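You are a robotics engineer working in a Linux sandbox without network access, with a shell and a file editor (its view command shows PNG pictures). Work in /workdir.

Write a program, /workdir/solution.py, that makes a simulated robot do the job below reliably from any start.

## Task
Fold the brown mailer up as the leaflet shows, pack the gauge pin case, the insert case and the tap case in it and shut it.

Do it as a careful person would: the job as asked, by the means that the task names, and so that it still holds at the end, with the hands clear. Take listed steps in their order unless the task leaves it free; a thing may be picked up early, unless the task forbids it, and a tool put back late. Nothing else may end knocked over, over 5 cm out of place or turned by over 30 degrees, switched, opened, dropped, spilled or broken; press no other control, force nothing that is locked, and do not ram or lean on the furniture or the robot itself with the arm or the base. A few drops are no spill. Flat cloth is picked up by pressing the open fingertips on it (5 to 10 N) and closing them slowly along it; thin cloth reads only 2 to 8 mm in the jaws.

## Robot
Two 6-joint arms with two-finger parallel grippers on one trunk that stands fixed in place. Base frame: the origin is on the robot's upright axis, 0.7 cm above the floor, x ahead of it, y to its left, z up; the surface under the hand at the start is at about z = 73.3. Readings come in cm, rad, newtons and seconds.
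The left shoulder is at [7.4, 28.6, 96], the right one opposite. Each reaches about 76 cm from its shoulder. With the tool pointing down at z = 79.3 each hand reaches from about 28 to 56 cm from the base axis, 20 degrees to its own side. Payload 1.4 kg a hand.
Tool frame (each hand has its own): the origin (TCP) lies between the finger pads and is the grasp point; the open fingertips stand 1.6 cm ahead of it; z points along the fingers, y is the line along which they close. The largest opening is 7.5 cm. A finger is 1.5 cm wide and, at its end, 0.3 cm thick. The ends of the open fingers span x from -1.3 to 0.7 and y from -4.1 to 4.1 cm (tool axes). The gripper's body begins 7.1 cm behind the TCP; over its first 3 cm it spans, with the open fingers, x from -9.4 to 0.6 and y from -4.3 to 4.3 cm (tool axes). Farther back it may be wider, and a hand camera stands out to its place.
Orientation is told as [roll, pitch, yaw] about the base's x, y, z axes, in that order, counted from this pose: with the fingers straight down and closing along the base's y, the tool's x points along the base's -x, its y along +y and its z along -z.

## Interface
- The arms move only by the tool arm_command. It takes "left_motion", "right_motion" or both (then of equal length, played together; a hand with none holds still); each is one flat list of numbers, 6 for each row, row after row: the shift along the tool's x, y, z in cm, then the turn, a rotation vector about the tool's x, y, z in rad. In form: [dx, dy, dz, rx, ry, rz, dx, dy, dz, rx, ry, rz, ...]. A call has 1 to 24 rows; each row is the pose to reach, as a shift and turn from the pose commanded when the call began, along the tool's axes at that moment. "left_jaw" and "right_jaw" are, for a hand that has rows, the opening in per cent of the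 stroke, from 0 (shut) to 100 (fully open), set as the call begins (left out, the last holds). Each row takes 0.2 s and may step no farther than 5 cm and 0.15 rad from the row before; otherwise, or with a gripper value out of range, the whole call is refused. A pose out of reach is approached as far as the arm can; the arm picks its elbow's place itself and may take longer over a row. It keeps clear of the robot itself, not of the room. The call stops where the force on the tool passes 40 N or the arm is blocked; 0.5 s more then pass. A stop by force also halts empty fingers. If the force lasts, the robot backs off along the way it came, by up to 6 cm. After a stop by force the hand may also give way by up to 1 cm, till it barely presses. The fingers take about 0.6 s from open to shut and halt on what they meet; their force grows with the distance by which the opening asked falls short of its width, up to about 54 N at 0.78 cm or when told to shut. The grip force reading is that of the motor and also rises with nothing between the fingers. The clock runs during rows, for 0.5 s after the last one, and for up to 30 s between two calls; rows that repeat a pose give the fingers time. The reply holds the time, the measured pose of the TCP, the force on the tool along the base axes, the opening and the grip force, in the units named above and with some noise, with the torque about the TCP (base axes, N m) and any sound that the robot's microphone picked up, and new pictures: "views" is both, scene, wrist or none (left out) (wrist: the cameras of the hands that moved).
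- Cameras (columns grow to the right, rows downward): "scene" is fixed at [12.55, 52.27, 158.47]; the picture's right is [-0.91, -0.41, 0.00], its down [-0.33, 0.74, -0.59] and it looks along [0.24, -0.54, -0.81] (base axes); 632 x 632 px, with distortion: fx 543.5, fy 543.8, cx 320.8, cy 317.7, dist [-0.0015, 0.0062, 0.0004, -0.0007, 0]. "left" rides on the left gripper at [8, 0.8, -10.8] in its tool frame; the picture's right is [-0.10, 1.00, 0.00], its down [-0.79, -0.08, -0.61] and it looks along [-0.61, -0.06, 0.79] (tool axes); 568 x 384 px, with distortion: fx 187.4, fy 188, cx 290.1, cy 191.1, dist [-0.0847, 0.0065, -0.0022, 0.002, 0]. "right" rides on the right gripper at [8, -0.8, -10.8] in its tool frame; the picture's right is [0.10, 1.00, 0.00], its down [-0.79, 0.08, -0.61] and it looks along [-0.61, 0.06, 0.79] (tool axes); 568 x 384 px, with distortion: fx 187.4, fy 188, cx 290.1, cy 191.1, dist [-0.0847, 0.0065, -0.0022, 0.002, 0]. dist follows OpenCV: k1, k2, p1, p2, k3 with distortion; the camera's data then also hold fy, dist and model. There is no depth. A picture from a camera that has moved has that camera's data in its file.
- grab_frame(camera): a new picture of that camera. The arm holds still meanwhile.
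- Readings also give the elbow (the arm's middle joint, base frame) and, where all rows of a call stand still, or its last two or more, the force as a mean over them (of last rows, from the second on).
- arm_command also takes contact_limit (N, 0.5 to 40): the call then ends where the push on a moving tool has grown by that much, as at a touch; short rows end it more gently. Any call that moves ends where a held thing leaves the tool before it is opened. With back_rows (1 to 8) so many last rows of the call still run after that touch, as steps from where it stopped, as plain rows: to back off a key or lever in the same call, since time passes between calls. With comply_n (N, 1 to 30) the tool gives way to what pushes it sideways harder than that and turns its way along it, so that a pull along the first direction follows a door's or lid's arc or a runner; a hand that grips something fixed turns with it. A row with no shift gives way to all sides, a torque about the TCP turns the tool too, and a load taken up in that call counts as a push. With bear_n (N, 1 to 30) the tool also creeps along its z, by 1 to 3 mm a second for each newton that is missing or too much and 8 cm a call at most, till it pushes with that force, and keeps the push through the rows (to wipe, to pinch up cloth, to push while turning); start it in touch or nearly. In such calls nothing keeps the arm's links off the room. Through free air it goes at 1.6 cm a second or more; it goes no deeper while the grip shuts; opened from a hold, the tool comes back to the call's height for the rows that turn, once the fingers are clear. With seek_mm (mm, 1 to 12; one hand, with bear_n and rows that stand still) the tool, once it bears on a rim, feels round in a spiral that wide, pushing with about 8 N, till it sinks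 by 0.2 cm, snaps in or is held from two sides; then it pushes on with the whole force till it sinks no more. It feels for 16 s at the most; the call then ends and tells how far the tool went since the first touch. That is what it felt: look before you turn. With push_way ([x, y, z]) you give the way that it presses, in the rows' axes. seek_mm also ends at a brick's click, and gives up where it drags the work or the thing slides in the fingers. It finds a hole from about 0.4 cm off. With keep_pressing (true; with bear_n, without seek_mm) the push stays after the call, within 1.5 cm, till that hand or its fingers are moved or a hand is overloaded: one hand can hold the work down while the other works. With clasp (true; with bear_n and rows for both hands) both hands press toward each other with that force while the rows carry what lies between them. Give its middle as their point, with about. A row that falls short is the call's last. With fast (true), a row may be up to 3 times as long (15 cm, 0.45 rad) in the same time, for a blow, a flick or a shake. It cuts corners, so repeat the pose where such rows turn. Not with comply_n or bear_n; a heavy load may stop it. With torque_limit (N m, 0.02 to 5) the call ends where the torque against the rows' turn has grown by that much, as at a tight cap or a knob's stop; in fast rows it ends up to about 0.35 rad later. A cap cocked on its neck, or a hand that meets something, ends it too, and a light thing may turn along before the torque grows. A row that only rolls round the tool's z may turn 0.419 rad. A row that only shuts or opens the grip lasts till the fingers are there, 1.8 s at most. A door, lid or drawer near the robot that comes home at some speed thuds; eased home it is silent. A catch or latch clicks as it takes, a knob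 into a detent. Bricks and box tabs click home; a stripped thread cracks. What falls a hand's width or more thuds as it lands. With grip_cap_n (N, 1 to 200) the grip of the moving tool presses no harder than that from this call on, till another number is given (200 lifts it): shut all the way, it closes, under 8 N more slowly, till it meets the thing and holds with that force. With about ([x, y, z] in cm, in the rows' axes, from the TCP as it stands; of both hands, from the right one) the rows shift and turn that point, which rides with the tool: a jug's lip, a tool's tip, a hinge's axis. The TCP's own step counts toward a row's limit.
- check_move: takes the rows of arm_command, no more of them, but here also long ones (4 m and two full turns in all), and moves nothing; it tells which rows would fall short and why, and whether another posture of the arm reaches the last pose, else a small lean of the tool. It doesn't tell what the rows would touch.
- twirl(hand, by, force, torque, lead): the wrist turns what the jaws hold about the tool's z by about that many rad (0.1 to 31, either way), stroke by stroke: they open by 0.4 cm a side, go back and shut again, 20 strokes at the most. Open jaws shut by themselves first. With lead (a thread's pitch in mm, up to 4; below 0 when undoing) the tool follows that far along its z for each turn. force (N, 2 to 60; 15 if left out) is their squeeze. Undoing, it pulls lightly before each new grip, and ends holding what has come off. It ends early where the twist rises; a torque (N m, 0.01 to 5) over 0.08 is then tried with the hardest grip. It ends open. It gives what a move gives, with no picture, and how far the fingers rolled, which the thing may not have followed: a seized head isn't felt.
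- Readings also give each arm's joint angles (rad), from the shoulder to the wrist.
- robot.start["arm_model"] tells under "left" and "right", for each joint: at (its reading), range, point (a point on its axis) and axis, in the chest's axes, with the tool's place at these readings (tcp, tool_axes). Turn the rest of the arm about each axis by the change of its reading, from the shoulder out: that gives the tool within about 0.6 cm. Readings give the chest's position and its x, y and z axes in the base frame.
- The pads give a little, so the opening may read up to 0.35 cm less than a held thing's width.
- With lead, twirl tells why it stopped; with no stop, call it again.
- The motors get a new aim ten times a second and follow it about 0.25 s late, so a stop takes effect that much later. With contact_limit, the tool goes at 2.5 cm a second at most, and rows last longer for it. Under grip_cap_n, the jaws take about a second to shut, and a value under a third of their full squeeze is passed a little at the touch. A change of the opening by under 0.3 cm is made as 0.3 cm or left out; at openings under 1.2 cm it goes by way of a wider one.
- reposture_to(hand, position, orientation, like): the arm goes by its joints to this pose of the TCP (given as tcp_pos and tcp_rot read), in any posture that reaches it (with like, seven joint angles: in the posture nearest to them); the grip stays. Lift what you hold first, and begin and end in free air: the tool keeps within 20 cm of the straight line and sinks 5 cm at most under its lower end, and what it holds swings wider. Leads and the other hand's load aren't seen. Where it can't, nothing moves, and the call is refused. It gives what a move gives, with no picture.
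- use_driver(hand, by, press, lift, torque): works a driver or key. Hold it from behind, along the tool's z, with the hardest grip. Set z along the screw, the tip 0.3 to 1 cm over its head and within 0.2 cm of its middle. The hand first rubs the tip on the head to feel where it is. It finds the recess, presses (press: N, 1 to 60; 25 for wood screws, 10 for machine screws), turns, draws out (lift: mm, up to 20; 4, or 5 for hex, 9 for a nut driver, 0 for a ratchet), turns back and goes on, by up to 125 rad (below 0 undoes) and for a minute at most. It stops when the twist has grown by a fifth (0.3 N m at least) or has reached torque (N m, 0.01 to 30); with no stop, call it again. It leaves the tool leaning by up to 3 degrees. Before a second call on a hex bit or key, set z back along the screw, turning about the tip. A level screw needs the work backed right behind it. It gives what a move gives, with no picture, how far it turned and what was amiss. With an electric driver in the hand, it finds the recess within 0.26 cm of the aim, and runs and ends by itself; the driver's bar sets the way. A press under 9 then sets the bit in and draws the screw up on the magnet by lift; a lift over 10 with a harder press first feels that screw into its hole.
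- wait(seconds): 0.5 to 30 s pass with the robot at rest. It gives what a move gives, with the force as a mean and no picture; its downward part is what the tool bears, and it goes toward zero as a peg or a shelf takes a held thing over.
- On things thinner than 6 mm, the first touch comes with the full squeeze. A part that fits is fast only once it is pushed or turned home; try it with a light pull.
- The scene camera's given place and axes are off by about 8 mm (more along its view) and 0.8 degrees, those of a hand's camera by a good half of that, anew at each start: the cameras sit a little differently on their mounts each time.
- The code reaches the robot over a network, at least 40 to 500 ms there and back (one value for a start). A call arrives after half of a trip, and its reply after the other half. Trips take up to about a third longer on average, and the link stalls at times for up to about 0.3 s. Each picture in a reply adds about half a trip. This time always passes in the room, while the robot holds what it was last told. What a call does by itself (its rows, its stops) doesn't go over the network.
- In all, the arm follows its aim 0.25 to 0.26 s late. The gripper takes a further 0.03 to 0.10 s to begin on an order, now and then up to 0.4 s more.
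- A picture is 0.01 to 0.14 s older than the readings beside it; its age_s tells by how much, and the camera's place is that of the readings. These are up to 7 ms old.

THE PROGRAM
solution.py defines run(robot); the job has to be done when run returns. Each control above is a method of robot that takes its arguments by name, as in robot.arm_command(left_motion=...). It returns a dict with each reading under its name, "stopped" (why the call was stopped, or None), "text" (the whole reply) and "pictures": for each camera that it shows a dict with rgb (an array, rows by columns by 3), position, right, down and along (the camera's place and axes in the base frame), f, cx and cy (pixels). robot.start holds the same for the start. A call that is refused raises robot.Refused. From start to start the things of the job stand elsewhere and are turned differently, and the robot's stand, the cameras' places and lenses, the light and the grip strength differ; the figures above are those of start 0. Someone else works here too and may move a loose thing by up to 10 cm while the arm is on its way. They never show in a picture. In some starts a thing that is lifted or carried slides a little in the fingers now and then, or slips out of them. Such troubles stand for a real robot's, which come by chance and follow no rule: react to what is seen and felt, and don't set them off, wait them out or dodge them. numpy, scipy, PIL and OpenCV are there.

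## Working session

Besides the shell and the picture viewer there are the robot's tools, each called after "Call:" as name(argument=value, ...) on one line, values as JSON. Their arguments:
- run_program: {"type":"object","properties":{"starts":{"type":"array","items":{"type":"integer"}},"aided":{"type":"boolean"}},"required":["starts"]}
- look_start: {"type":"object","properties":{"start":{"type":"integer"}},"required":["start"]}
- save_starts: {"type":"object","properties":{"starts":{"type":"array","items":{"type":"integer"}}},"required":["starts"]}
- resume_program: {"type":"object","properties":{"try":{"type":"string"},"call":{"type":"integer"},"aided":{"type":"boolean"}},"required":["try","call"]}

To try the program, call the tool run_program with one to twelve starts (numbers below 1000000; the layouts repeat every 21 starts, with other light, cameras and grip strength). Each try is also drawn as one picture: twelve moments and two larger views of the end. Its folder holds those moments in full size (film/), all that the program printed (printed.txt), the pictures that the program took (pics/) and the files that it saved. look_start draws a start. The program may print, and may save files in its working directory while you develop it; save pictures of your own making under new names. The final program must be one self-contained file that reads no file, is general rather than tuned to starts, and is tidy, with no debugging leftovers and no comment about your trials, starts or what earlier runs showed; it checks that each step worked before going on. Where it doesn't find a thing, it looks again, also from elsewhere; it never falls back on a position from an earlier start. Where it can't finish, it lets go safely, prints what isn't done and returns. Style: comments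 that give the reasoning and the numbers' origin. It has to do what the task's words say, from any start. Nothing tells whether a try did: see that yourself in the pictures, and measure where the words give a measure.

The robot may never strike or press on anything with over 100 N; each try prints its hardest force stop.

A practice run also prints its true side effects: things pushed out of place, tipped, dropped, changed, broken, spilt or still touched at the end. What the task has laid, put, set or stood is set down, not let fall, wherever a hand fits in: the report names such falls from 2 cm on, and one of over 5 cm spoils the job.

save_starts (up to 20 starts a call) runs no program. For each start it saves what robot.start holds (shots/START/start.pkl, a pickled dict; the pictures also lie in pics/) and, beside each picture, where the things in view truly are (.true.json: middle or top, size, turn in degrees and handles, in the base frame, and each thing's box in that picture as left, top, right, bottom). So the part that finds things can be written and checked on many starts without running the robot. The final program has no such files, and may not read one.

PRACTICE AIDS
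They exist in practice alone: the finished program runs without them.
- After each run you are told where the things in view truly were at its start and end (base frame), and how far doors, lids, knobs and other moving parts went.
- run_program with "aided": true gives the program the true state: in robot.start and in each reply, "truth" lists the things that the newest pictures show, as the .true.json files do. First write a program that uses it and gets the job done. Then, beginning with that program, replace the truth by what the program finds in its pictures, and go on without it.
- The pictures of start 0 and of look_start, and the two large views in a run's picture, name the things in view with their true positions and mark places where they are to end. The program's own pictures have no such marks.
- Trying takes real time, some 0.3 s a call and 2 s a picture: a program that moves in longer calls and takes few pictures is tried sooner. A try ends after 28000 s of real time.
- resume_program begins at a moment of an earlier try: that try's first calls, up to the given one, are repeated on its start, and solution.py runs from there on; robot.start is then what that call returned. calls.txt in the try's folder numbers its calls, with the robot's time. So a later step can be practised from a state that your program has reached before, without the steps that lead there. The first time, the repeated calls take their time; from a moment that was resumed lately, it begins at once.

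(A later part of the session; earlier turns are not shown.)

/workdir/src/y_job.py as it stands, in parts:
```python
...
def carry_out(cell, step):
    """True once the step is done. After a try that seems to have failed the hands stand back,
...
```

Call:
run_program(starts=[104,105,107,108,109,110,112,114], aided=true)

```text
start 104: the program ran to its end; ended at 1744 s after 855 calls; force stops 0; side effects: none; picture: runs/062_start104/film.png
truly, at the start (base frame, cm): brown mailer middle [47.7, 3.8, 73.9], turned -89.0 degrees; gauge pin case middle [41.5, -27.0, 74.6], turned 24.0 degrees; brown mailer inside top [48.1, 3.8, 74.1], turned -89.0 degrees; insert case middle [68.5, 25.6, 74.6], turned 134.0 degrees; tap case middle [58.8, -16.6, 74.6], turned -140.0 degrees; brown mailer right front ear middle [39.8, -8.2, 73.9], turned to -0.0 degrees (shut 90.0, open 0.0); brown mailer front wall middle [39.4, 3.6, 73.9], turned to 0.0 degrees (shut 90.0, open 0.0); brown mailer right outer wall middle [48.0, -8.9, 73.9], turned to -0.0 degrees (shut 90.0, open 0.0); brown mailer right wall top middle [48.0, -12.2, 73.9], turned to 0.0 degrees (shut 90.0, open 0.0); brown mailer right inner wall middle [48.1, -15.4, 73.9], turned to 0.0 degrees (shut 90.0, open 0.0); brown mailer right back ear middle [56.1, -7.9, 73.9], turned to 0.0 degrees (shut 90.0, open 0.0); brown mailer left front ear middle [39.2, 15.5, 73.9], turned to -0.0 degrees (shut 90.0, open 0.0); brown mailer back wall middle [56.0, 4.0, 73.9], turned to -0.0 degrees (shut 90.0, open 0.0); brown mailer left outer wall middle [47.4, 16.6, 73.9], turned to -0.0 degrees (shut 90.0, open 0.0); brown mailer right lid wing middle [64.4, -6.6, 73.9], turned to 0.0 degrees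 (shut 90.0, open 0.0); brown mailer left inner wall middle [47.2, 23.0, 73.9], turned to 0.0 degrees (shut 90.0, open 0.0)
truly, at the end (base frame, cm): brown mailer right wall top middle [41.1, -21.2, 79.7], turned to 89.5 degrees (shut 90.0, open 0.0); brown mailer lid middle [42.1, -11.8, 79.5], turned to 91.2 degrees (shut 90.0, open 0.0); brown mailer right lid wing middle [41.2, -20.4, 77.4], turned to 88.9 degrees (shut 90.0, open 0.0); brown mailer right outer wall middle [41.0, -21.6, 76.8], turned to 89.5 degrees (shut 90.0, open 0.0); brown mailer front wall middle [36.7, -11.2, 76.8], turned to 89.1 degrees (shut 90.0, open 0.0); brown mailer back wall middle [47.4, -12.3, 76.8], turned to 91.3 degrees (shut 90.0, open 0.0); brown mailer left wall top middle [43.1, -2.3, 79.7], turned to 86.1 degrees (shut 90.0, open 0.0); brown mailer left lid wing middle [43.1, -3.2, 77.4], turned to 92.8 degrees (shut 90.0, open 0.0); brown mailer left inner wall middle [43.1, -2.7, 76.9], turned to 93.1 degrees (shut 90.0, open 0.0); brown mailer left outer wall middle [43.1, -2.0, 76.8], turned to 89.5 degrees (shut 90.0, open 0.0)
truly, parts that move: brown mailer right front ear turns from 90 (shut) to 0 (open) degrees: -0 at the start, -39.9 to 154.2 on the way, 89.5 at the end; brown mailer front wall turns from 90 (shut) to 0 (open) degrees: 0 at the start, 0 to 151.2 on the way, 89.1 at the end; brown mailer right outer wall turns from 90 (shut) to 0 (open) degrees: -0 at the start, -0 to 90.5 on the way, 89.5 at the end; brown mailer right wall top turns from 90 (shut) to 0 (open) degrees: 0 at the start, -0.1 to 99.1 on the way, 89.5 at the end; brown mailer right inner wall turns from 90 (shut) to 0 (open) degrees: 0 at the start, 0 to 99.6 on the way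, 89.8 at the end; brown mailer right back ear turns from 90 (shut) to 0 (open) degrees: 0 at the start, -27 to 150.6 on the way, 89.5 at the end; brown mailer left front ear turns from 90 (shut) to 0 (open) degrees: -0 at the start, -20.6 to 150.7 on the way, 89.5 at the end; brown mailer back wall turns from 90 (shut) to 0 (open) degrees: -0 at the start, -0.1 to 147.3 on the way, 91.3 at the end

start 105: the program ran to its end; ended at 405 s after 256 calls; force stops 0; side effects: none; picture: runs/062_start105/film.png
truly, at the start (base frame, cm): brown mailer middle [37.2, -4.1, 74.7], turned -42.0 degrees; gauge pin case middle [28.9, -28.2, 75.4], turned 29.0 degrees; brown mailer inside top [37.4, -3.8, 74.9], turned -42.0 degrees; insert case middle [36.2, 35.1, 75.4], turned 78.0 degrees; tap case middle [51.4, -39.7, 75.4], turned 176.0 degrees; brown mailer right front ear middle [40.6, -18.1, 74.7], turned to -0.0 degrees (shut 90.0, open 0.0); brown mailer front wall middle [31.7, -10.3, 74.7], turned to 0.0 degrees (shut 90.0, open 0.0); brown mailer left wall top middle [25.2, 6.5, 74.7], turned to 0.0 degrees (shut 90.0, open 0.0); brown mailer left outer wall middle [27.6, 4.3, 74.7], turned to -0.0 degrees (shut 90.0, open 0.0); brown mailer left inner wall middle [22.8, 8.6, 74.7], turned to 0.0 degrees (shut 90.0, open 0.0); brown mailer left back ear middle [33.7, 9.9, 74.7], turned to 0.0 degrees (shut 90.0, open 0.0); brown mailer left front ear middle [22.9, -2.4, 74.7], turned to -0.0 degrees (shut 90.0, open 0.0); brown mailer right outer wall middle [46.7, -12.6, 74.7], turned to -0.0 degrees (shut 90.0, open 0.0); brown mailer right wall top middle [49.1, -14.7, 74.7], turned to 0.0 degrees (shut 90.0, open 0.0); brown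 mailer right inner wall middle [51.5, -16.8, 74.7], turned to 0.0 degrees (shut 90.0, open 0.0); brown mailer left lid wing middle [40.0, 15.4, 74.7], turned to 0.0 degrees (shut 90.0, open 0.0)
truly, at the end (base frame, cm): brown mailer middle [40.5, -2.0, 74.8], turned -43.0 degrees; gauge pin case middle [28.9, -28.2, 75.4], turned 29.0 degrees; brown mailer inside top [40.8, -1.7, 74.9], turned -43.0 degrees; insert case middle [36.2, 35.1, 75.4], turned 78.0 degrees; tap case middle [51.4, -39.7, 75.4], turned 176.0 degrees; brown mailer right front ear middle [43.7, -16.0, 74.8], turned to 0.0 degrees (shut 90.0, open 0.0); brown mailer left back ear middle [37.4, 12.1, 74.8], turned to 0.0 degrees (shut 90.0, open 0.0); brown mailer left lid wing middle [43.8, 17.5, 74.8], turned to 0.0 degrees (shut 90.0, open 0.0); brown mailer front wall middle [34.9, -8.1, 74.8], turned to 0.0 degrees (shut 90.0, open 0.0); brown mailer left wall top middle [28.8, 8.9, 74.8], turned to 0.1 degrees (shut 90.0, open 0.0); brown mailer left inner wall middle [26.5, 11.0, 74.8], turned to -0.0 degrees (shut 90.0, open 0.0); brown mailer left outer wall middle [31.2, 6.7, 74.8], turned to 0.0 degrees (shut 90.0, open 0.0); brown mailer right outer wall middle [49.9, -10.6, 74.8], turned to 0.0 degrees (shut 90.0, open 0.0); brown mailer right wall top middle [52.3, -12.8, 74.8], turned to -0.0 degrees (shut 90.0, open 0.0); brown mailer back wall middle [46.2, 4.1, 74.8], turned to 0.0 degrees (shut 90.0, open 0.0); brown mailer right inner wall middle [54.6, -15.0, 74.8], turned to 0.0 degrees (shut 90.0, open 0.0)
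truly, parts that move: brown mailer right front ear turns from 90 (shut) to 0 (open) degrees: -0 at the start, -0 to -0 on the way, 0 at the end; brown mailer front wall turns from 90 (shut) to 0 (open) degrees: 0 at the start, 0 to 0 on the way, 0 at the end; brown mailer left wall top turns from 90 (shut) to 0 (open) degrees: 0 at the start, 0 to 0.1 on the way, 0.1 at the end; brown mailer left outer wall turns from 90 (shut) to 0 (open) degrees: -0 at the start, -0 to -0 on the way, 0 at the end; brown mailer left inner wall turns from 90 (shut) to 0 (open) degrees: 0 at the start, 0 to 0 on the way, -0 at the end; brown mailer left back ear turns from 90 (shut) to 0 (open) degrees: 0 at the start, 0 to 0 on the way, 0 at the end; brown mailer left front ear turns from 90 (shut) to 0 (open) degrees: -0 at the start, -0 to -0 on the way, 0 at the end; brown mailer right outer wall turns from 90 (shut) to 0 (open) degrees: -0 at the start, -0 to -0 on the way, 0 at the end

start 107: the program ran to its end; ended at 1584 s after 955 calls; force stops 0; side effects: none; picture: runs/062_start107/film.png
truly, at the start (base frame, cm): brown mailer middle [34.1, 5.8, 73.4], turned 147.0 degrees; gauge pin case middle [56.6, -18.3, 74.1], turned 173.0 degrees; brown mailer inside top [33.9, 5.4, 73.6], turned 147.0 degrees; insert case middle [35.9, 30.4, 74.1], turned -21.0 degrees; tap case middle [45.4, -25.8, 74.1], turned -148.0 degrees; brown mailer right front ear middle [28.7, 19.1, 73.4], turned to -0.0 degrees (shut 90.0, open 0.0); brown mailer right outer wall middle [23.4, 12.8, 73.4], turned to -0.0 degrees (shut 90.0, open 0.0); brown mailer right wall top middle [20.7, 14.5, 73.4], turned to -0.0 degrees (shut 90.0, open 0.0); brown mailer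 front wall middle [38.6, 12.7, 73.4], turned to 0.0 degrees (shut 90.0, open 0.0); brown mailer left lid wing middle [34.1, -14.0, 73.4], turned to 0.0 degrees (shut 90.0, open 0.0); brown mailer right inner wall middle [18.1, 16.3, 73.4], turned to 0.0 degrees (shut 90.0, open 0.0); brown mailer lid middle [25.1, -8.0, 73.4], turned to -0.0 degrees (shut 90.0, open 0.0); brown mailer tuck flap middle [20.8, -14.5, 73.4], turned to -0.0 degrees (shut 90.0, open 0.0); brown mailer right back ear middle [19.7, 5.4, 73.4], turned to 0.0 degrees (shut 90.0, open 0.0); brown mailer left back ear middle [39.5, -7.6, 73.4], turned to 0.0 degrees (shut 90.0, open 0.0); brown mailer back wall middle [29.5, -1.2, 73.4], turned to -0.0 degrees (shut 90.0, open 0.0)
truly, at the end (base frame, cm): brown mailer middle [40.0, 8.2, 73.4], turned -48.0 degrees; gauge pin case middle [44.0, 3.9, 74.4], turned -139.0 degrees; brown mailer inside top [40.3, 8.5, 73.6], turned -48.0 degrees; insert case middle [40.2, 10.3, 76.0], turned -44.0 degrees; tap case middle [40.7, 11.3, 74.4], turned -47.0 degrees; brown mailer left lid wing middle [37.6, 17.7, 84.8], turned to 91.1 degrees (shut 90.0, open 0.0); brown mailer tuck flap middle [44.1, 11.9, 90.8], turned to 71.1 degrees (shut 90.0, open 0.0); brown mailer lid middle [44.9, 12.6, 84.4], turned to -11.0 degrees (shut 90.0, open 0.0); brown mailer left wall top middle [33.6, 15.3, 79.2], turned to 90.9 degrees (shut 90.0, open 0.0); brown mailer left outer wall middle [33.4, 15.5, 76.3], turned to 89.5 degrees (shut 90.0, open 0.0); brown mailer left inner wall middle [33.9, 15.0, 76.4], turned to 88.4 degrees (shut 90.0, open 0.0); brown mailer back wall middle [44.0, 11.8, 76.3], turned to 88.9 degrees (shut 90.0, open 0.0); brown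 mailer right lid wing middle [49.1, 4.8, 84.9], turned to 92.6 degrees (shut 90.0, open 0.0); brown mailer right wall top middle [46.4, 1.1, 79.2], turned to 89.0 degrees (shut 90.0, open 0.0); brown mailer front wall middle [36.0, 4.6, 76.3], turned to 89.7 degrees (shut 90.0, open 0.0); brown mailer right outer wall middle [46.6, 0.9, 76.3], turned to 89.5 degrees (shut 90.0, open 0.0)
truly, parts that move: brown mailer right front ear turns from 90 (shut) to 0 (open) degrees: -0 at the start, -44.1 to 155.6 on the way, 89.5 at the end; brown mailer right outer wall turns from 90 (shut) to 0 (open) degrees: -0 at the start, -0.1 to 90.5 on the way, 89.5 at the end; brown mailer right wall top turns from 90 (shut) to 0 (open) degrees: -0 at the start, -0.1 to 98.9 on the way, 89 at the end; brown mailer front wall turns from 90 (shut) to 0 (open) degrees: 0 at the start, 0 to 152.3 on the way, 89.7 at the end; brown mailer left lid wing turns from 90 (shut) to 0 (open) degrees: 0 at the start, 0 to 157.7 on the way, 91.1 at the end; brown mailer right inner wall turns from 90 (shut) to 0 (open) degrees: 0 at the start, 0 to 91.4 on the way, 90.3 at the end; brown mailer lid turns from 90 (shut) to 0 (open) degrees: -0 at the start, -40.7 to 5.9 on the way, -11 at the end; brown mailer tuck flap turns from 90 (shut) to 0 (open) degrees: -0 at the start, -13.9 to 119.9 on the way, 71.1 at the end

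start 108: the program ran to its end; ended at 1601 s after 867 calls; force stops 0; side effects: none; picture: runs/062_start108/film.png
truly, at the start (base frame, cm): brown mailer middle [42.0, 0.8, 74.3], turned -110.0 degrees; gauge pin case middle [44.8, -24.6, 75.0], turned -126.0 degrees; brown mailer inside top [42.4, 0.6, 74.5], turned -110.0 degrees; insert case middle [55.7, 45.8, 75.0], turned -39.0 degrees; tap case middle [61.0, -29.6, 75.0], turned -155.0 degrees; brown mailer front wall middle [34.2, 3.6, 74.3], turned to 0.0 degrees (shut 90.0, open 0.0); brown mailer left front ear middle [38.4, 14.7, 74.3], turned to -0.0 degrees (shut 90.0, open 0.0); brown mailer right front ear middle [30.3, -7.6, 74.3], turned to -0.0 degrees (shut 90.0, open 0.0); brown mailer left outer wall middle [46.4, 12.8, 74.3], turned to -0.0 degrees (shut 90.0, open 0.0); brown mailer left wall top middle [47.5, 15.8, 74.3], turned to 0.0 degrees (shut 90.0, open 0.0); brown mailer left inner wall middle [48.6, 18.8, 74.3], turned to 0.0 degrees (shut 90.0, open 0.0); brown mailer right outer wall middle [37.7, -11.2, 74.3], turned to -0.0 degrees (shut 90.0, open 0.0); brown mailer right wall top middle [36.6, -14.3, 74.3], turned to 0.0 degrees (shut 90.0, open 0.0); brown mailer back wall middle [49.8, -2.1, 74.3], turned to -0.0 degrees (shut 90.0, open 0.0); brown mailer right inner wall middle [35.5, -17.2, 74.3], turned to 0.0 degrees (shut 90.0, open 0.0); brown mailer left back ear middle [53.7, 9.1, 74.3], turned to 0.0 degrees (shut 90.0, open 0.0)
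truly, at the end (base frame, cm): brown mailer right wall top middle [40.0, -20.8, 80.2], turned to 82.2 degrees (shut 90.0, open 0.0); brown mailer lid middle [40.7, -11.3, 79.9], turned to 91.2 degrees (shut 90.0, open 0.0); brown mailer right lid wing middle [40.1, -19.9, 77.8], turned to 91.0 degrees (shut 90.0, open 0.0); brown mailer right inner wall middle [40.0, -20.4, 77.4], turned to 97.0 degrees (shut 90.0, open 0.0); brown mailer right outer wall middle [39.9, -21.1, 77.3], turned to 89.6 degrees (shut 90.0, open 0.0); brown mailer front wall middle [35.3, -10.8, 77.2], turned to 89.1 degrees (shut 90.0, open 0.0); brown mailer tuck flap middle [35.6, -10.9, 77.1], turned to 88.3 degrees (shut 90.0, open 0.0); brown mailer back wall middle [46.0, -11.7, 77.2], turned to 91.3 degrees (shut 90.0, open 0.0); brown mailer left wall top middle [41.5, -1.8, 80.2], turned to 87.1 degrees (shut 90.0, open 0.0); brown mailer left inner wall middle [41.4, -2.1, 77.3], turned to 92.2 degrees (shut 90.0, open 0.0); brown mailer left outer wall middle [41.5, -1.4, 77.3], turned to 89.5 degrees (shut 90.0, open 0.0)
truly, parts that move: brown mailer front wall turns from 90 (shut) to 0 (open) degrees: 0 at the start, 0 to 151.2 on the way, 89.1 at the end; brown mailer left front ear turns from 90 (shut) to 0 (open) degrees: -0 at the start, -40 to 154.1 on the way, 89.5 at the end; brown mailer right front ear turns from 90 (shut) to 0 (open) degrees: -0 at the start, -40 to 153.6 on the way, 89.5 at the end; brown mailer left outer wall turns from 90 (shut) to 0 (open) degrees: -0 at the start, -1 to 90.5 on the way, 89.5 at the end; brown mailer left wall top turns from 90 (shut) to 0 (open) degrees: 0 at the start, -0.1 to 95.6 on the way, 87.1 at the end; brown mailer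 left inner wall turns from 90 (shut) to 0 (open) degrees: 0 at the start, 0 to 94 on the way, 92.2 at the end; brown mailer right outer wall turns from 90 (shut) to 0 (open) degrees: -0 at the start, -0.1 to 90.5 on the way, 89.6 at the end; brown mailer right wall top turns from 90 (shut) to 0 (open) degrees: 0 at the start, -0.1 to 99.1 on the way, 82.2 at the end

start 109: the program ran to its end; ended at 1518 s after 867 calls; force stops 0; side effects: none; picture: runs/062_start109/film.png
truly, at the start (base frame, cm): brown mailer middle [27.7, -5.7, 74.7], turned -96.0 degrees; gauge pin case middle [47.8, -45.3, 75.4], turned 22.0 degrees; brown mailer inside top [28.1, -5.8, 74.9], turned -96.0 degrees; insert case middle [49.3, 24.4, 75.4], turned -136.0 degrees; tap case middle [29.8, -37.5, 75.4], turned -122.0 degrees; brown mailer left outer wall middle [29.1, 7.0, 74.7], turned to -0.0 degrees (shut 90.0, open 0.0); brown mailer left front ear middle [20.9, 7.0, 74.7], turned to -0.0 degrees (shut 90.0, open 0.0); brown mailer left wall top middle [29.5, 10.2, 74.7], turned to 0.0 degrees (shut 90.0, open 0.0); brown mailer front wall middle [19.5, -4.8, 74.7], turned to -0.0 degrees (shut 90.0, open 0.0); brown mailer left back ear middle [37.2, 5.2, 74.7], turned to 0.0 degrees (shut 90.0, open 0.0); brown mailer left inner wall middle [29.8, 13.3, 74.7], turned to 0.0 degrees (shut 90.0, open 0.0); brown mailer back wall middle [36.0, -6.6, 74.7], turned to -0.0 degrees (shut 90.0, open 0.0); brown mailer right inner wall middle [25.7, -24.8, 74.7], turned to 0.0 degrees (shut 90.0, open 0.0); brown mailer right wall top middle [26.0, -21.6, 74.7], turned to 0.0 degrees (shut 90.0, open 0.0); brown mailer left lid wing middle [45.3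, 3.2, 74.7], turned to 0.0 degrees (shut 90.0, open 0.0); brown mailer right back ear middle [34.6, -18.4, 74.7], turned to 0.0 degrees (shut 90.0, open 0.0)
truly, at the end (base frame, cm): brown mailer right wall top middle [38.6, -10.3, 80.6], turned to 87.5 degrees (shut 90.0, open 0.0); brown mailer left wall top middle [30.0, 6.7, 80.6], turned to 83.5 degrees (shut 90.0, open 0.0); brown mailer right lid wing middle [38.3, -9.6, 78.2], turned to 89.3 degrees (shut 90.0, open 0.0); brown mailer right outer wall middle [38.7, -10.6, 77.7], turned to 89.5 degrees (shut 90.0, open 0.0); brown mailer right inner wall middle [38.4, -10.0, 77.7], turned to 91.8 degrees (shut 90.0, open 0.0); brown mailer left lid wing middle [30.5, 5.9, 78.2], turned to 92.3 degrees (shut 90.0, open 0.0); brown mailer left outer wall middle [29.9, 7.0, 77.7], turned to 89.6 degrees (shut 90.0, open 0.0); brown mailer left inner wall middle [30.2, 6.4, 77.8], turned to 95.7 degrees (shut 90.0, open 0.0); brown mailer lid middle [34.3, -1.8, 80.3], turned to 91.3 degrees (shut 90.0, open 0.0); brown mailer back wall middle [39.1, 0.6, 77.7], turned to 91.2 degrees (shut 90.0, open 0.0); brown mailer front wall middle [29.4, -4.2, 77.6], turned to 89.2 degrees (shut 90.0, open 0.0)
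truly, parts that move: brown mailer left outer wall turns from 90 (shut) to 0 (open) degrees: -0 at the start, -0 to 90.4 on the way, 89.6 at the end; brown mailer left front ear turns from 90 (shut) to 0 (open) degrees: -0 at the start, -44.8 to 148.3 on the way, 89.5 at the end; brown mailer left wall top turns from 90 (shut) to 0 (open) degrees: 0 at the start, 0 to 99.1 on the way, 83.5 at the end; brown mailer front wall turns from 90 (shut) to 0 (open) degrees: -0 at the start, -0 to 152.5 on the way, 89.2 at the end; brown mailer left back ear turns from 90 (shut) to 0 (open) degrees: 0 at the start, -16.3 to 149.6 on the way, 89.5 at the end; brown mailer left inner wall turns from 90 (shut) to 0 (open) degrees: 0 at the start, 0 to 98.5 on the way, 95.7 at the end; brown mailer back wall turns from 90 (shut) to 0 (open) degrees: -0 at the start, -0.1 to 149.2 on the way, 91.2 at the end; brown mailer right inner wall turns from 90 (shut) to 0 (open) degrees: 0 at the start, 0 to 94.2 on the way, 91.8 at the end

start 110: the program ran to its end; ended at 1544 s after 802 calls; force stops 0; side effects: none; picture: runs/062_start110/film.png
truly, at the start (base frame, cm): brown mailer middle [47.5, 2.4, 73.8], turned -146.0 degrees; gauge pin case middle [48.7, -32.6, 74.5], turned 121.0 degrees; brown mailer inside top [47.7, 2.1, 73.9], turned -146.0 degrees; insert case middle [50.2, 22.6, 74.4], turned 164.0 degrees; tap case middle [43.9, -23.4, 74.4], turned 12.0 degrees; brown mailer right front ear middle [33.1, 2.5, 73.8], turned to -0.0 degrees (shut 90.0, open 0.0); brown mailer right back ear middle [42.4, -11.0, 73.8], turned to 0.0 degrees (shut 90.0, open 0.0); brown mailer right inner wall middle [31.7, -8.4, 73.8], turned to 0.0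 degrees (shut 90.0, open 0.0); brown mailer right wall top middle [34.3, -6.6, 73.8], turned to 0.0 degrees (shut 90.0, open 0.0); brown mailer front wall middle [42.8, 9.3, 73.8], turned to 0.0 degrees (shut 90.0, open 0.0); brown mailer right lid wing middle [47.9, -17.3, 73.8], turned to 0.0 degrees (shut 90.0, open 0.0); brown mailer right outer wall middle [37.0, -4.8, 73.8], turned to -0.0 degrees (shut 90.0, open 0.0); brown mailer back wall middle [52.2, -4.4, 73.8], turned to -0.0 degrees (shut 90.0, open 0.0); brown mailer left front ear middle [52.7, 15.9, 73.8], turned to -0.0 degrees (shut 90.0, open 0.0); brown mailer lid middle [56.8, -11.1, 73.8], turned to -0.0 degrees (shut 90.0, open 0.0); brown mailer tuck flap middle [61.2, -17.5, 73.8], turned to -0.0 degrees (shut 90.0, open 0.0)
truly, at the end (base frame, cm): brown mailer right wall top middle [40.6, -20.5, 79.6], turned to 87.7 degrees (shut 90.0, open 0.0); brown mailer lid middle [41.2, -11.0, 79.4], turned to 91.2 degrees (shut 90.0, open 0.0); brown mailer right lid wing middle [40.7, -19.7, 77.2], turned to 89.7 degrees (shut 90.0, open 0.0); brown mailer right inner wall middle [40.6, -20.2, 76.8], turned to 91.6 degrees (shut 90.0, open 0.0); brown mailer right outer wall middle [40.6, -20.9, 76.7], turned to 89.5 degrees (shut 90.0, open 0.0); brown mailer front wall middle [35.8, -10.7, 76.7], turned to 89.1 degrees (shut 90.0, open 0.0); brown mailer back wall middle [46.5, -11.4, 76.7], turned to 91.3 degrees (shut 90.0, open 0.0); brown mailer left wall top middle [41.8, -1.5, 79.6], turned to 87.4 degrees (shut 90.0, open 0.0); brown mailer left lid wing middle [41.8, -2.4, 77.2], turned to 91.9 degrees (shut 90.0, open 0.0); brown mailer left inner wall middle [41.8, -1.9, 76.8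], turned to 91.9 degrees (shut 90.0, open 0.0); brown mailer left outer wall middle [41.9, -1.2, 76.7], turned to 89.5 degrees (shut 90.0, open 0.0)
truly, parts that move: brown mailer right front ear turns from 90 (shut) to 0 (open) degrees: -0 at the start, -45.7 to 156.9 on the way, 89.5 at the end; brown mailer right back ear turns from 90 (shut) to 0 (open) degrees: 0 at the start, -26.8 to 156.5 on the way, 89.5 at the end; brown mailer right inner wall turns from 90 (shut) to 0 (open) degrees: 0 at the start, 0 to 93.3 on the way, 91.6 at the end; brown mailer right wall top turns from 90 (shut) to 0 (open) degrees: 0 at the start, -0.1 to 99 on the way, 87.7 at the end; brown mailer front wall turns from 90 (shut) to 0 (open) degrees: 0 at the start, 0 to 152.7 on the way, 89.1 at the end; brown mailer right lid wing turns from 90 (shut) to 0 (open) degrees: 0 at the start, -20.9 to 156.4 on the way, 89.7 at the end; brown mailer right outer wall turns from 90 (shut) to 0 (open) degrees: -0 at the start, -0 to 90.5 on the way, 89.5 at the end; brown mailer back wall turns from 90 (shut) to 0 (open) degrees: -0 at the start, -2.5 to 147.9 on the way, 91.3 at the end

start 112: the program ran to its end; ended at 876 s after 528 calls; force stops 0; side effects: none; picture: runs/062_start112/film.png
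truly, at the start (base frame, cm): brown mailer middle [40.5, 16.7, 74.1], turned -151.0 degrees; gauge pin case middle [25.6, -16.3, 74.8], turned -16.0 degrees; brown mailer inside top [40.7, 16.3, 74.3], turned -151.0 degrees; insert case middle [31.9, 38.1, 74.8], turned 30.0 degrees; tap case middle [46.2, -20.6, 74.8], turned 15.0 degrees; brown mailer front wall middle [36.5, 23.9, 74.1], turned to 0.0 degrees (shut 90.0, open 0.0); brown mailer left front ear middle [47.0, 29.5, 74.1], turned to -0.0 degrees (shut 90.0, open 0.0); brown mailer right front ear middle [26.2, 18.2, 74.1], turned to -0.0 degrees (shut 90.0, open 0.0); brown mailer left outer wall middle [51.7, 22.8, 74.1], turned to -0.0 degrees (shut 90.0, open 0.0); brown mailer right outer wall middle [29.3, 10.6, 74.1], turned to -0.0 degrees (shut 90.0, open 0.0); brown mailer left wall top middle [54.5, 24.4, 74.1], turned to 0.0 degrees (shut 90.0, open 0.0); brown mailer right back ear middle [34.0, 3.8, 74.1], turned to 0.0 degrees (shut 90.0, open 0.0); brown mailer right lid wing middle [38.9, -3.0, 74.1], turned to 0.0 degrees (shut 90.0, open 0.0); brown mailer back wall middle [44.5, 9.4, 74.1], turned to -0.0 degrees (shut 90.0, open 0.0); brown mailer right inner wall middle [23.7, 7.5, 74.1], turned to 0.0 degrees (shut 90.0, open 0.0); brown mailer right wall top middle [26.5, 9.0, 74.1], turned to 0.0 degrees (shut 90.0, open 0.0)
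truly, at the end (base frame, cm): brown mailer middle [42.6, 1.9, 74.1], turned -86.0 degrees; gauge pin case middle [25.6, -16.3, 74.8], turned -16.0 degrees; brown mailer inside top [43.0, 1.9, 74.3], turned -86.0 degrees; insert case middle [31.9, 38.1, 74.8], turned 30.0 degrees; tap case middle [46.0, -36.1, 74.8], turned -11.0 degrees; brown mailer left lid wing middle [47.4, 13.1, 85.2], turned to -0.7 degrees (shut 90.0, open 0.0); brown mailer right lid wing middle [49.4, -8.4, 85.2], turned to -14.1 degrees (shut 90.0, open 0.0); brown mailer left wall top middle [42.0, 11.4, 80.0], turned to 86.7 degrees (shut 90.0, open 0.0); brown mailer right wall top middle [43.2, -7.6, 80.0], turned to 86.1 degrees (shut 90.0, open 0.0); brown mailer tuck flap middle [48.3, 2.3, 92.9], turned to 0.0 degrees (shut 90.0, open 0.0); brown mailer left outer wall middle [41.9, 11.7, 77.1], turned to 89.5 degrees (shut 90.0, open 0.0); brown mailer left inner wall middle [42.0, 11.0, 77.1], turned to 92.5 degrees (shut 90.0, open 0.0); brown mailer right outer wall middle [43.3, -7.9, 77.1], turned to 89.5 degrees (shut 90.0, open 0.0); brown mailer right inner wall middle [43.2, -7.2, 77.1], turned to 93.1 degrees (shut 90.0, open 0.0); brown mailer lid middle [48.1, 2.3, 85.2], turned to -0.8 degrees (shut 90.0, open 0.0); brown mailer front wall middle [37.2, 1.5, 77.0], turned to 90.5 degrees (shut 90.0, open 0.0)
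truly, parts that move: brown mailer front wall turns from 90 (shut) to 0 (open) degrees: 0 at the start, 0 to 152.2 on the way, 90.5 at the end; brown mailer left front ear turns from 90 (shut) to 0 (open) degrees: -0 at the start, -43.7 to 144.9 on the way, 89.5 at the end; brown mailer right front ear turns from 90 (shut) to 0 (open) degrees: -0 at the start, -43.7 to 151.3 on the way, 89.5 at the end; brown mailer left outer wall turns from 90 (shut) to 0 (open) degrees: -0 at the start, -0 to 90.5 on the way, 89.5 at the end; brown mailer right outer wall turns from 90 (shut) to 0 (open) degrees: -0 at the start, -0 to 90.5 on the way, 89.5 at the end; brown mailer left wall top turns from 90 (shut) to 0 (open) degrees: 0 at the start, 0 to 99 on the way, 86.7 at the end; brown mailer right back ear turns from 90 (shut) to 0 (open) degrees: 0 at the start, -41 to 145.1 on the way, 89.5 at the end; brown mailer right lid wing turns from 90 (shut) to 0 (open) degrees: 0 at the start, -35.4 to 0.1 on the way, -14.1 at the end

start 114: the program ran to its end; ended at 340 s after 166 calls; force stops 0; side effects: none; picture: runs/062_start114/film.png
truly, at the start (base frame, cm): brown mailer middle [35.7, -3.8, 74.7], turned -139.0 degrees; gauge pin case middle [27.0, -37.4, 75.4], turned -74.0 degrees; brown mailer inside top [36.0, -4.1, 74.9], turned -139.0 degrees; insert case middle [43.9, 30.7, 75.4], turned -101.0 degrees; tap case middle [43.0, -36.8, 75.4], turned 102.0 degrees; brown mailer right back ear middle [32.1, -17.7, 74.7], turned to 0.0 degrees (shut 90.0, open 0.0); brown mailer front wall middle [30.3, 2.5, 74.7], turned to 0.0 degrees (shut 90.0, open 0.0); brown mailer right lid wing middle [38.3, -23.4, 74.7], turned to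 0.0 degrees (shut 90.0, open 0.0); brown mailer right outer wall middle [26.0, -12.1, 74.7], turned to -0.0 degrees (shut 90.0, open 0.0); brown mailer right wall top middle [23.6, -14.2, 74.7], turned to 0.0 degrees (shut 90.0, open 0.0); brown mailer right front ear middle [21.4, -5.4, 74.7], turned to -0.0 degrees (shut 90.0, open 0.0); brown mailer right inner wall middle [21.2, -16.3, 74.7], turned to 0.0 degrees (shut 90.0, open 0.0); brown mailer left front ear middle [39.4, 10.1, 74.7], turned to -0.0 degrees (shut 90.0, open 0.0); brown mailer back wall middle [41.1, -10.1, 74.7], turned to -0.0 degrees (shut 90.0, open 0.0); brown mailer lid middle [46.4, -16.3, 74.7], turned to -0.0 degrees (shut 90.0, open 0.0); brown mailer tuck flap middle [51.5, -22.2, 74.7], turned to -0.0 degrees (shut 90.0, open 0.0)
truly, at the end (base frame, cm): brown mailer middle [40.1, -12.6, 75.0], turned -155.0 degrees; gauge pin case middle [27.0, -37.4, 75.4], turned -74.0 degrees; brown mailer inside top [40.3, -12.9, 75.1], turned -155.0 degrees; insert case middle [43.9, 30.7, 75.4], turned -101.0 degrees; tap case middle [38.8, -45.4, 75.4], turned 155.0 degrees; brown mailer right back ear middle [32.9, -25.0, 75.0], turned to 0.9 degrees (shut 90.0, open 0.0); brown mailer right outer wall middle [28.6, -18.0, 75.1], turned to 0.7 degrees (shut 90.0, open 0.0); brown mailer right front ear middle [26.4, -10.8, 77.2], turned to -25.9 degrees (shut 90.0, open 0.0); brown mailer front wall middle [37.3, -6.6, 77.7], turned to 65.2 degrees (shut 90.0, open 0.0); brown mailer right wall top middle [25.7, -19.4, 75.1], turned to 0.1 degrees (shut 90.0, open 0.0); brown mailer back wall middle [43.7, -20.1, 74.9], turned to 0.3 degrees (shut 90.0, open 0.0); brown mailer right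 inner wall middle [22.8, -20.8, 75.2], turned to 0.0 degrees (shut 90.0, open 0.0); brown mailer right lid wing middle [37.4, -32.1, 74.9], turned to 0.8 degrees (shut 90.0, open 0.0); brown mailer lid middle [47.2, -27.4, 74.8], turned to 0.4 degrees (shut 90.0, open 0.0); brown mailer left front ear middle [47.6, -1.0, 77.2], turned to -20.7 degrees (shut 90.0, open 0.0); brown mailer left back ear middle [54.3, -14.9, 74.8], turned to 0.6 degrees (shut 90.0, open 0.0)
truly, parts that move: brown mailer right back ear turns from 90 (shut) to 0 (open) degrees: 0 at the start, 0 to 0.9 on the way, 0.9 at the end; brown mailer front wall turns from 90 (shut) to 0 (open) degrees: 0 at the start, 0 to 153.7 on the way, 65.2 at the end; brown mailer right lid wing turns from 90 (shut) to 0 (open) degrees: 0 at the start, 0 to 0.8 on the way, 0.8 at the end; brown mailer right outer wall turns from 90 (shut) to 0 (open) degrees: -0 at the start, -0 to 0.9 on the way, 0.7 at the end; brown mailer right wall top turns from 90 (shut) to 0 (open) degrees: 0 at the start, 0 to 0.2 on the way, 0.1 at the end; brown mailer right front ear turns from 90 (shut) to 0 (open) degrees: -0 at the start, -49.3 to -0 on the way, -25.9 at the end; brown mailer right inner wall turns from 90 (shut) to 0 (open) degrees: 0 at the start, 0 to 0 on the way, 0 at the end; brown mailer left front ear turns from 90 (shut) to 0 (open) degrees: -0 at the start, -49.3 to -0 on the way, -20.7 at the end
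```

```bash
cd /workdir/dev; cat > b.sh <<'EOF'
# b.sh run : only what is out of the ordinary
for d in ../runs/$(printf %03d $1)_start${2:-*}; do printf "## ${d#../runs/} "; awk '/^== MARK/{w=$4;for(i=5;i<=NF-4;i++)w=w" "$i; gsub(/fold the |lock the |the | case| pin/,"",w); if(w==p||seen[w]++)printf "AGAIN %s:%s | ",$3,w; p=w; k=$3; next} /^  (drag|carry|fetch|shove|nudge|pick)/{n[$1]++;next} /^  !!/{if($0!~/click, click$/)printf "\n%s",substr($0,1,90);next} /^TROUBLE/{sub(/TROUBLE [0-9]+ ..carry_out., /,"");gsub(/\x27/,"");printf " <%s ",$0;next} /^DONE/{printf " DONE ";next} /^[A-Za-z]/{printf "\n  (%s) %s",k,substr($0,1,150)} /^  File/{print} END{for(i in n)printf " %s %s",i,n[i]; print ""}' $d/out.txt; done
EOF
sh b.sh 62
```

```text
## 062_start104 
  !! 513 stopped in row 5 (right hand): the held thing left the tool; the commanded pose i DONE  carry 5 drag 2 pick 5
## 062_start105 
  () find the mailer: the blank was not seen well, or has been moved meanwhile <survey] 
  (44) pry the front wall up: the insert case is not to be seen <pry, arrange, make_room, pick_up, must_see] 
  (44) fold the front wall: the left hand has missed the card <fold_wall, pinch] 
  (44) fold the front wall: the left hand has missed the card <fold_wall, pinch] 
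  (44) fold the back wall: the right hand has missed the card <raise_back_wall, take_hold, pinch] 
  (44) fold the back wall: the right hand has missed the card <raise_back_wall, take_hold, pinch] 
  (44) fold the back wall: the right hand has missed the card <raise_back_wall, take_hold, pinch] 
  (44) fold the back wall: the right hand has missed the card <raise_back_wall, take_hold, pinch] 
  (44) fold the back wall: the right hand has missed the card <raise_back_wall, take_hold, pinch] 
  (44) fold the back wall: the right hand has missed the card <raise_back_wall, take_hold, pinch] 
  (44) fold the back wall: the right hand has missed the card <raise_back_wall, take_hold, pinch] 
  (44) fold the back wall: the right hand has missed the card <raise_back_wall, take_hold, pinch] 
  (44) GAVE UP fold the back wall drag 1 pick 1
## 062_start107 
  !! 41 stopped in row 2 (left hand): the held thing left the tool; the commanded pose is 
  (21) pry the front wall up: the left hand was stopped <pry, follow] 
  !! 477 stopped in row 4 (left hand): the held thing left the tool; the commanded pose is
  (638) pack the insert case: the way to the insert case is no longer free <pack] 
  (638) pack the insert case: the tap case is not to be seen <pack, inspect, must_see] 
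  (863) shut the lid: the tap case is not to be seen <shut_lid, tidy, inspect, must_see] 
  (863) shut the lid: the tap case is not to be seen <shut_lid, tidy, inspect, must_see] 
  (863) shut the lid: the tap case is not to be seen <shut_lid, tidy, inspect, must_see] 
  (863) shut the lid: the tap case is not to be seen <shut_lid, tidy, inspect, must_see] 
  (863) shut the lid: the tap case is not to be seen <shut_lid, tidy, inspect, must_see] 
  (863) shut the lid: the tap case is not to be seen <shut_lid, tidy, inspect, must_see] 
  (863) shut the lid: the tap case is not to be seen <shut_lid, tidy, inspect, must_see] 
  (863) shut the lid: the tap case is not to be seen <shut_lid, tidy, inspect, must_see] 
  (863) GAVE UP shut the lid carry 7 pick 6
## 062_start108 
  (543) pack the insert case: the left hand has missed the insert case <pack, pick_up]  DONE  carry 6 drag 2 pick 6
## 062_start109 
  (700) fold the right lid wing: the right hand has missed the card <fold_wing, wring, pinch]  DONE  carry 7 drag 1 pick 5
## 062_start110  DONE  carry 5 pick 5
## 062_start112 
  (498) pack the gauge pin case: the gauge pin case is out of reach <pack, picks_for_packing, fetch] 
  (498) pack the gauge pin case: the gauge pin case is out of reach <pack, picks_for_packing, fetch] 
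  (498) pack the gauge pin case: the gauge pin case is out of reach <pack, picks_for_packing, fetch] 
  (498) pack the gauge pin case: the gauge pin case is out of reach <pack, picks_for_packing, fetch] 
  (498) pack the gauge pin case: the gauge pin case is out of reach <pack, picks_for_packing, fetch] 
  (498) pack the gauge pin case: the gauge pin case is out of reach <pack, picks_for_packing, fetch] 
  (498) pack the gauge pin case: the gauge pin case is out of reach <pack, picks_for_packing, fetch] 
  (498) pack the gauge pin case: the gauge pin case is out of reach <pack, picks_for_packing, fetch] 
  (498) GAVE UP pack the gauge pin case carry 3 drag 1 pick 1 fetch 8
## 062_start114 
  (105) fold the back wall: the right hand cannot reach [ 35. -34.  77.] <raise_back_wall, approach, travel] 
  (105) fold the back wall: the mailer cannot be brought within reach <raise_back_wall, arrange] 
  (105) fold the back wall: the mailer cannot be brought within reach <raise_back_wall, arrange] 
  (105) fold the back wall: the mailer cannot be brought within reach <raise_back_wall, arrange] 
  (105) fold the back wall: the mailer cannot be brought within reach <raise_back_wall, arrange] 
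  (105) fold the back wall: the mailer cannot be brought within reach <raise_back_wall, arrange] 
  (105) fold the back wall: the mailer cannot be brought within reach <raise_back_wall, arrange] 
  (105) fold the back wall: the mailer cannot be brought within reach <raise_back_wall, arrange] 
  (105) GAVE UP fold the back wall drag 1 pick 1
```

```bash
cd /workdir; ls; wc -l src/*.py; ls dev; cat src/y_job.py src/z_run.py
```

```text
bak
dev
pics
runs
shots
solution.py
src
start0
tmp
   283 src/a_base.py
   428 src/b_vision.py
   293 src/c_motion.py
   232 src/d_survey.py
   356 src/e_plan.py
   181 src/f_walls.py
   209 src/g_sides.py
   263 src/h_cases.py
   161 src/i_lid.py
    87 src/y_job.py
    12 src/z_run.py
  2505 total
aid.py
b.sh
cal1.py
cal2.py
cal3.py
common.py
cs.py
cst.py
dbg.py
dry.py
dryall.sh
e1.py
e2.py
e3.py
e4.py
e5.py
e6.py
e7.py
e8.py
ears.py
ed.py
env.py
fin.py
fmap.py
geo.py
guard.py
harness.py
inb.py
kin.py
l.sh
late.py
lay.py
lib0.py
logs.py
m1.py
mk.py
mkcs.py
mont.py
mp.py
o.sh
off.py
ortho.py
out.sh
out.txt
outline.py
pics.py
pl.py
pnp.py
q.sh
r.sh
resurvey.py
rm.py
rp.py
s.sh
scan.py
seat.py
sides.py
sl.py
st.py
sysid.py
t.py
t2.py
tab.py
top.py
top2.py
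top3.py
tr.py
tx.py
vis0.py
wan.py
x1.py
x10.py
x2.py
x3.py
x4.py
x5.py
x6.py
x7.py
x8.py
x9.py
xa.py
xb.py
xs.py
xt.py
zoom.py


# ------------------------------------------------------------------ the job

# A step is worked at till it is seen to be done. Its doubts are those to look into after trouble.
Step = namedtuple("Step", "what done work doubts")
ATTEMPTS = 8


def folded_to(name, least):
    return lambda cell: cell.mailer.angles[name] > least


def job():
    """The steps in the leaflet's order. The cases go in before the lid's flaps bar the way."""
    def crease(name, least, work, low=-20):
        return Step("fold the " + name, folded_to(name, least), work, [anywhere(name, low, 110)])

    yield Step("find the mailer", lambda cell: cell.surveyed, survey, [])
    for name in CASES:
        yield Step("find the " + name, lambda cell, name=name: name in cell.cases, partial(seek_case, name=name), [])
    yield Step("pry the front wall up", folded_to("front wall", PRIED), pry, [anywhere("front wall", 0, 60)])
    yield crease("front wall", 74, partial(fold_wall, wall="front", options=front_ways()), 0)
    yield crease("back wall", 74, raise_back_wall, 0)
    for side, wall in itertools.product(SIDE, ("front", "back")):
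        yield crease(f"{side} {wall} ear", 68, partial(fold_ear, side=side, wall=wall))
    for side in SIDE:
        yield Step(f"lock the {side} side wall", folded_to(side + " outer wall", 80), partial(fold_side, side=side), [side_states(side)])
    for name in [*SLOTS] * 2:   # a later case may shift an earlier one
        yield Step("pack the " + name, partial(is_packed, name=name), partial(pack, name=name), [])
    for side in SIDE:
        yield crease(side + " lid wing", 86, partial(fold_wing, side=side))
    yield crease(TUCK, 48, fold_tuck)
    yield Step("shut the lid", folded_to("lid", 85), shut_lid, [LID_STATES])


def seek_case(cell, name):
    """Looks over the bench from one place after another till a case is seen."""
    for x, y, swing in ((48, 28, 10), (48, 46, -20), (66, 15, 20), (40, 0, 35), (30, 40, -45)):
        for side in sorted(SIDE, key=lambda side: -SIDE[side] * cell.cases.get(name, cell.mailer).p[1]):
            try:
                cell.travel(side, watching(cell, side, vec(x, SIDE[side] * y, 0), swing))
            except Trouble:
                continue
            if find_case(cell, cell.views(side), name):
                tellcase(cell,name)
                return
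    raise Trouble(f"the {name} is nowhere to be seen")


def find_cases(cell, views):
    for name in CASES:
        if name not in cell.inside and not find_case(cell, views, name):
            seek_case(cell, name)


def clear_hands(cell):
    """Lets go of everything, the holding hand last and only once the mailer is back on the bench."""
    for side in sorted(SIDE, key=lambda side: cell.arms[side].anchor is not None):
        arm = cell.arms[side]
        if arm.case and cell.grip(side, 0) > 1.1:
            put_aside(cell, side)
        arm.load, arm.case = np.zeros((0, 4)), None
        if arm.anchor:
            cell.move({side: [arm.anchor]})
        if arm.anchor or cell.clearance(side, cell.joints(side), arm.opening) < 1:
            withdraw(cell, side, 4, max(arm.opening, 2.4))
    cell.tracker.reset(cell.tracker.AT["lift"], 0, 0.002)
    for side in sorted(SIDE, key=lambda side: -SIDE[side] * cell.pose(side).p[1]):
        stand_by(cell, side)


def carry_out(cell, step):
    """True once the step is done. After a try that seems to have failed the hands stand back,
    and everything is looked at afresh."""
    for cell.failures in range(ATTEMPTS):
        try:
            if cell.failures and cell.surveyed:
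                clear_hands(cell)
                find_cases(cell, look(cell, *step.doubts, shift=3)); tell(cell,f'recovered {cell.match:.2f}')
            if not step.done(cell):
                step.work(cell); mark(cell,step.what)
            if step.done(cell) and (cell.match > 0.5 or cell.failures):
                return True
        except Trouble as trouble:
            print(f"{step.what}: {trouble}"); print('TROUBLE',traceback.format_exc().count('\n'),[l.split(' in ')[-1] for l in traceback.format_exc().split('\n') if 'File' in l])
    return False


def run(robot):
    cell, steps = Cell(robot), list(job())
    while steps and carry_out(cell, steps[0]):
        steps.pop(0)
    undone = list(dict.fromkeys(step.what for step in steps))
    try:
        clear_hands(cell)
    except Trouble as trouble:
        undone.append(f"take the hands clear ({trouble})")
    print("Not done: " + "; ".join(undone) if undone else "The mailer is packed and shut.")
```

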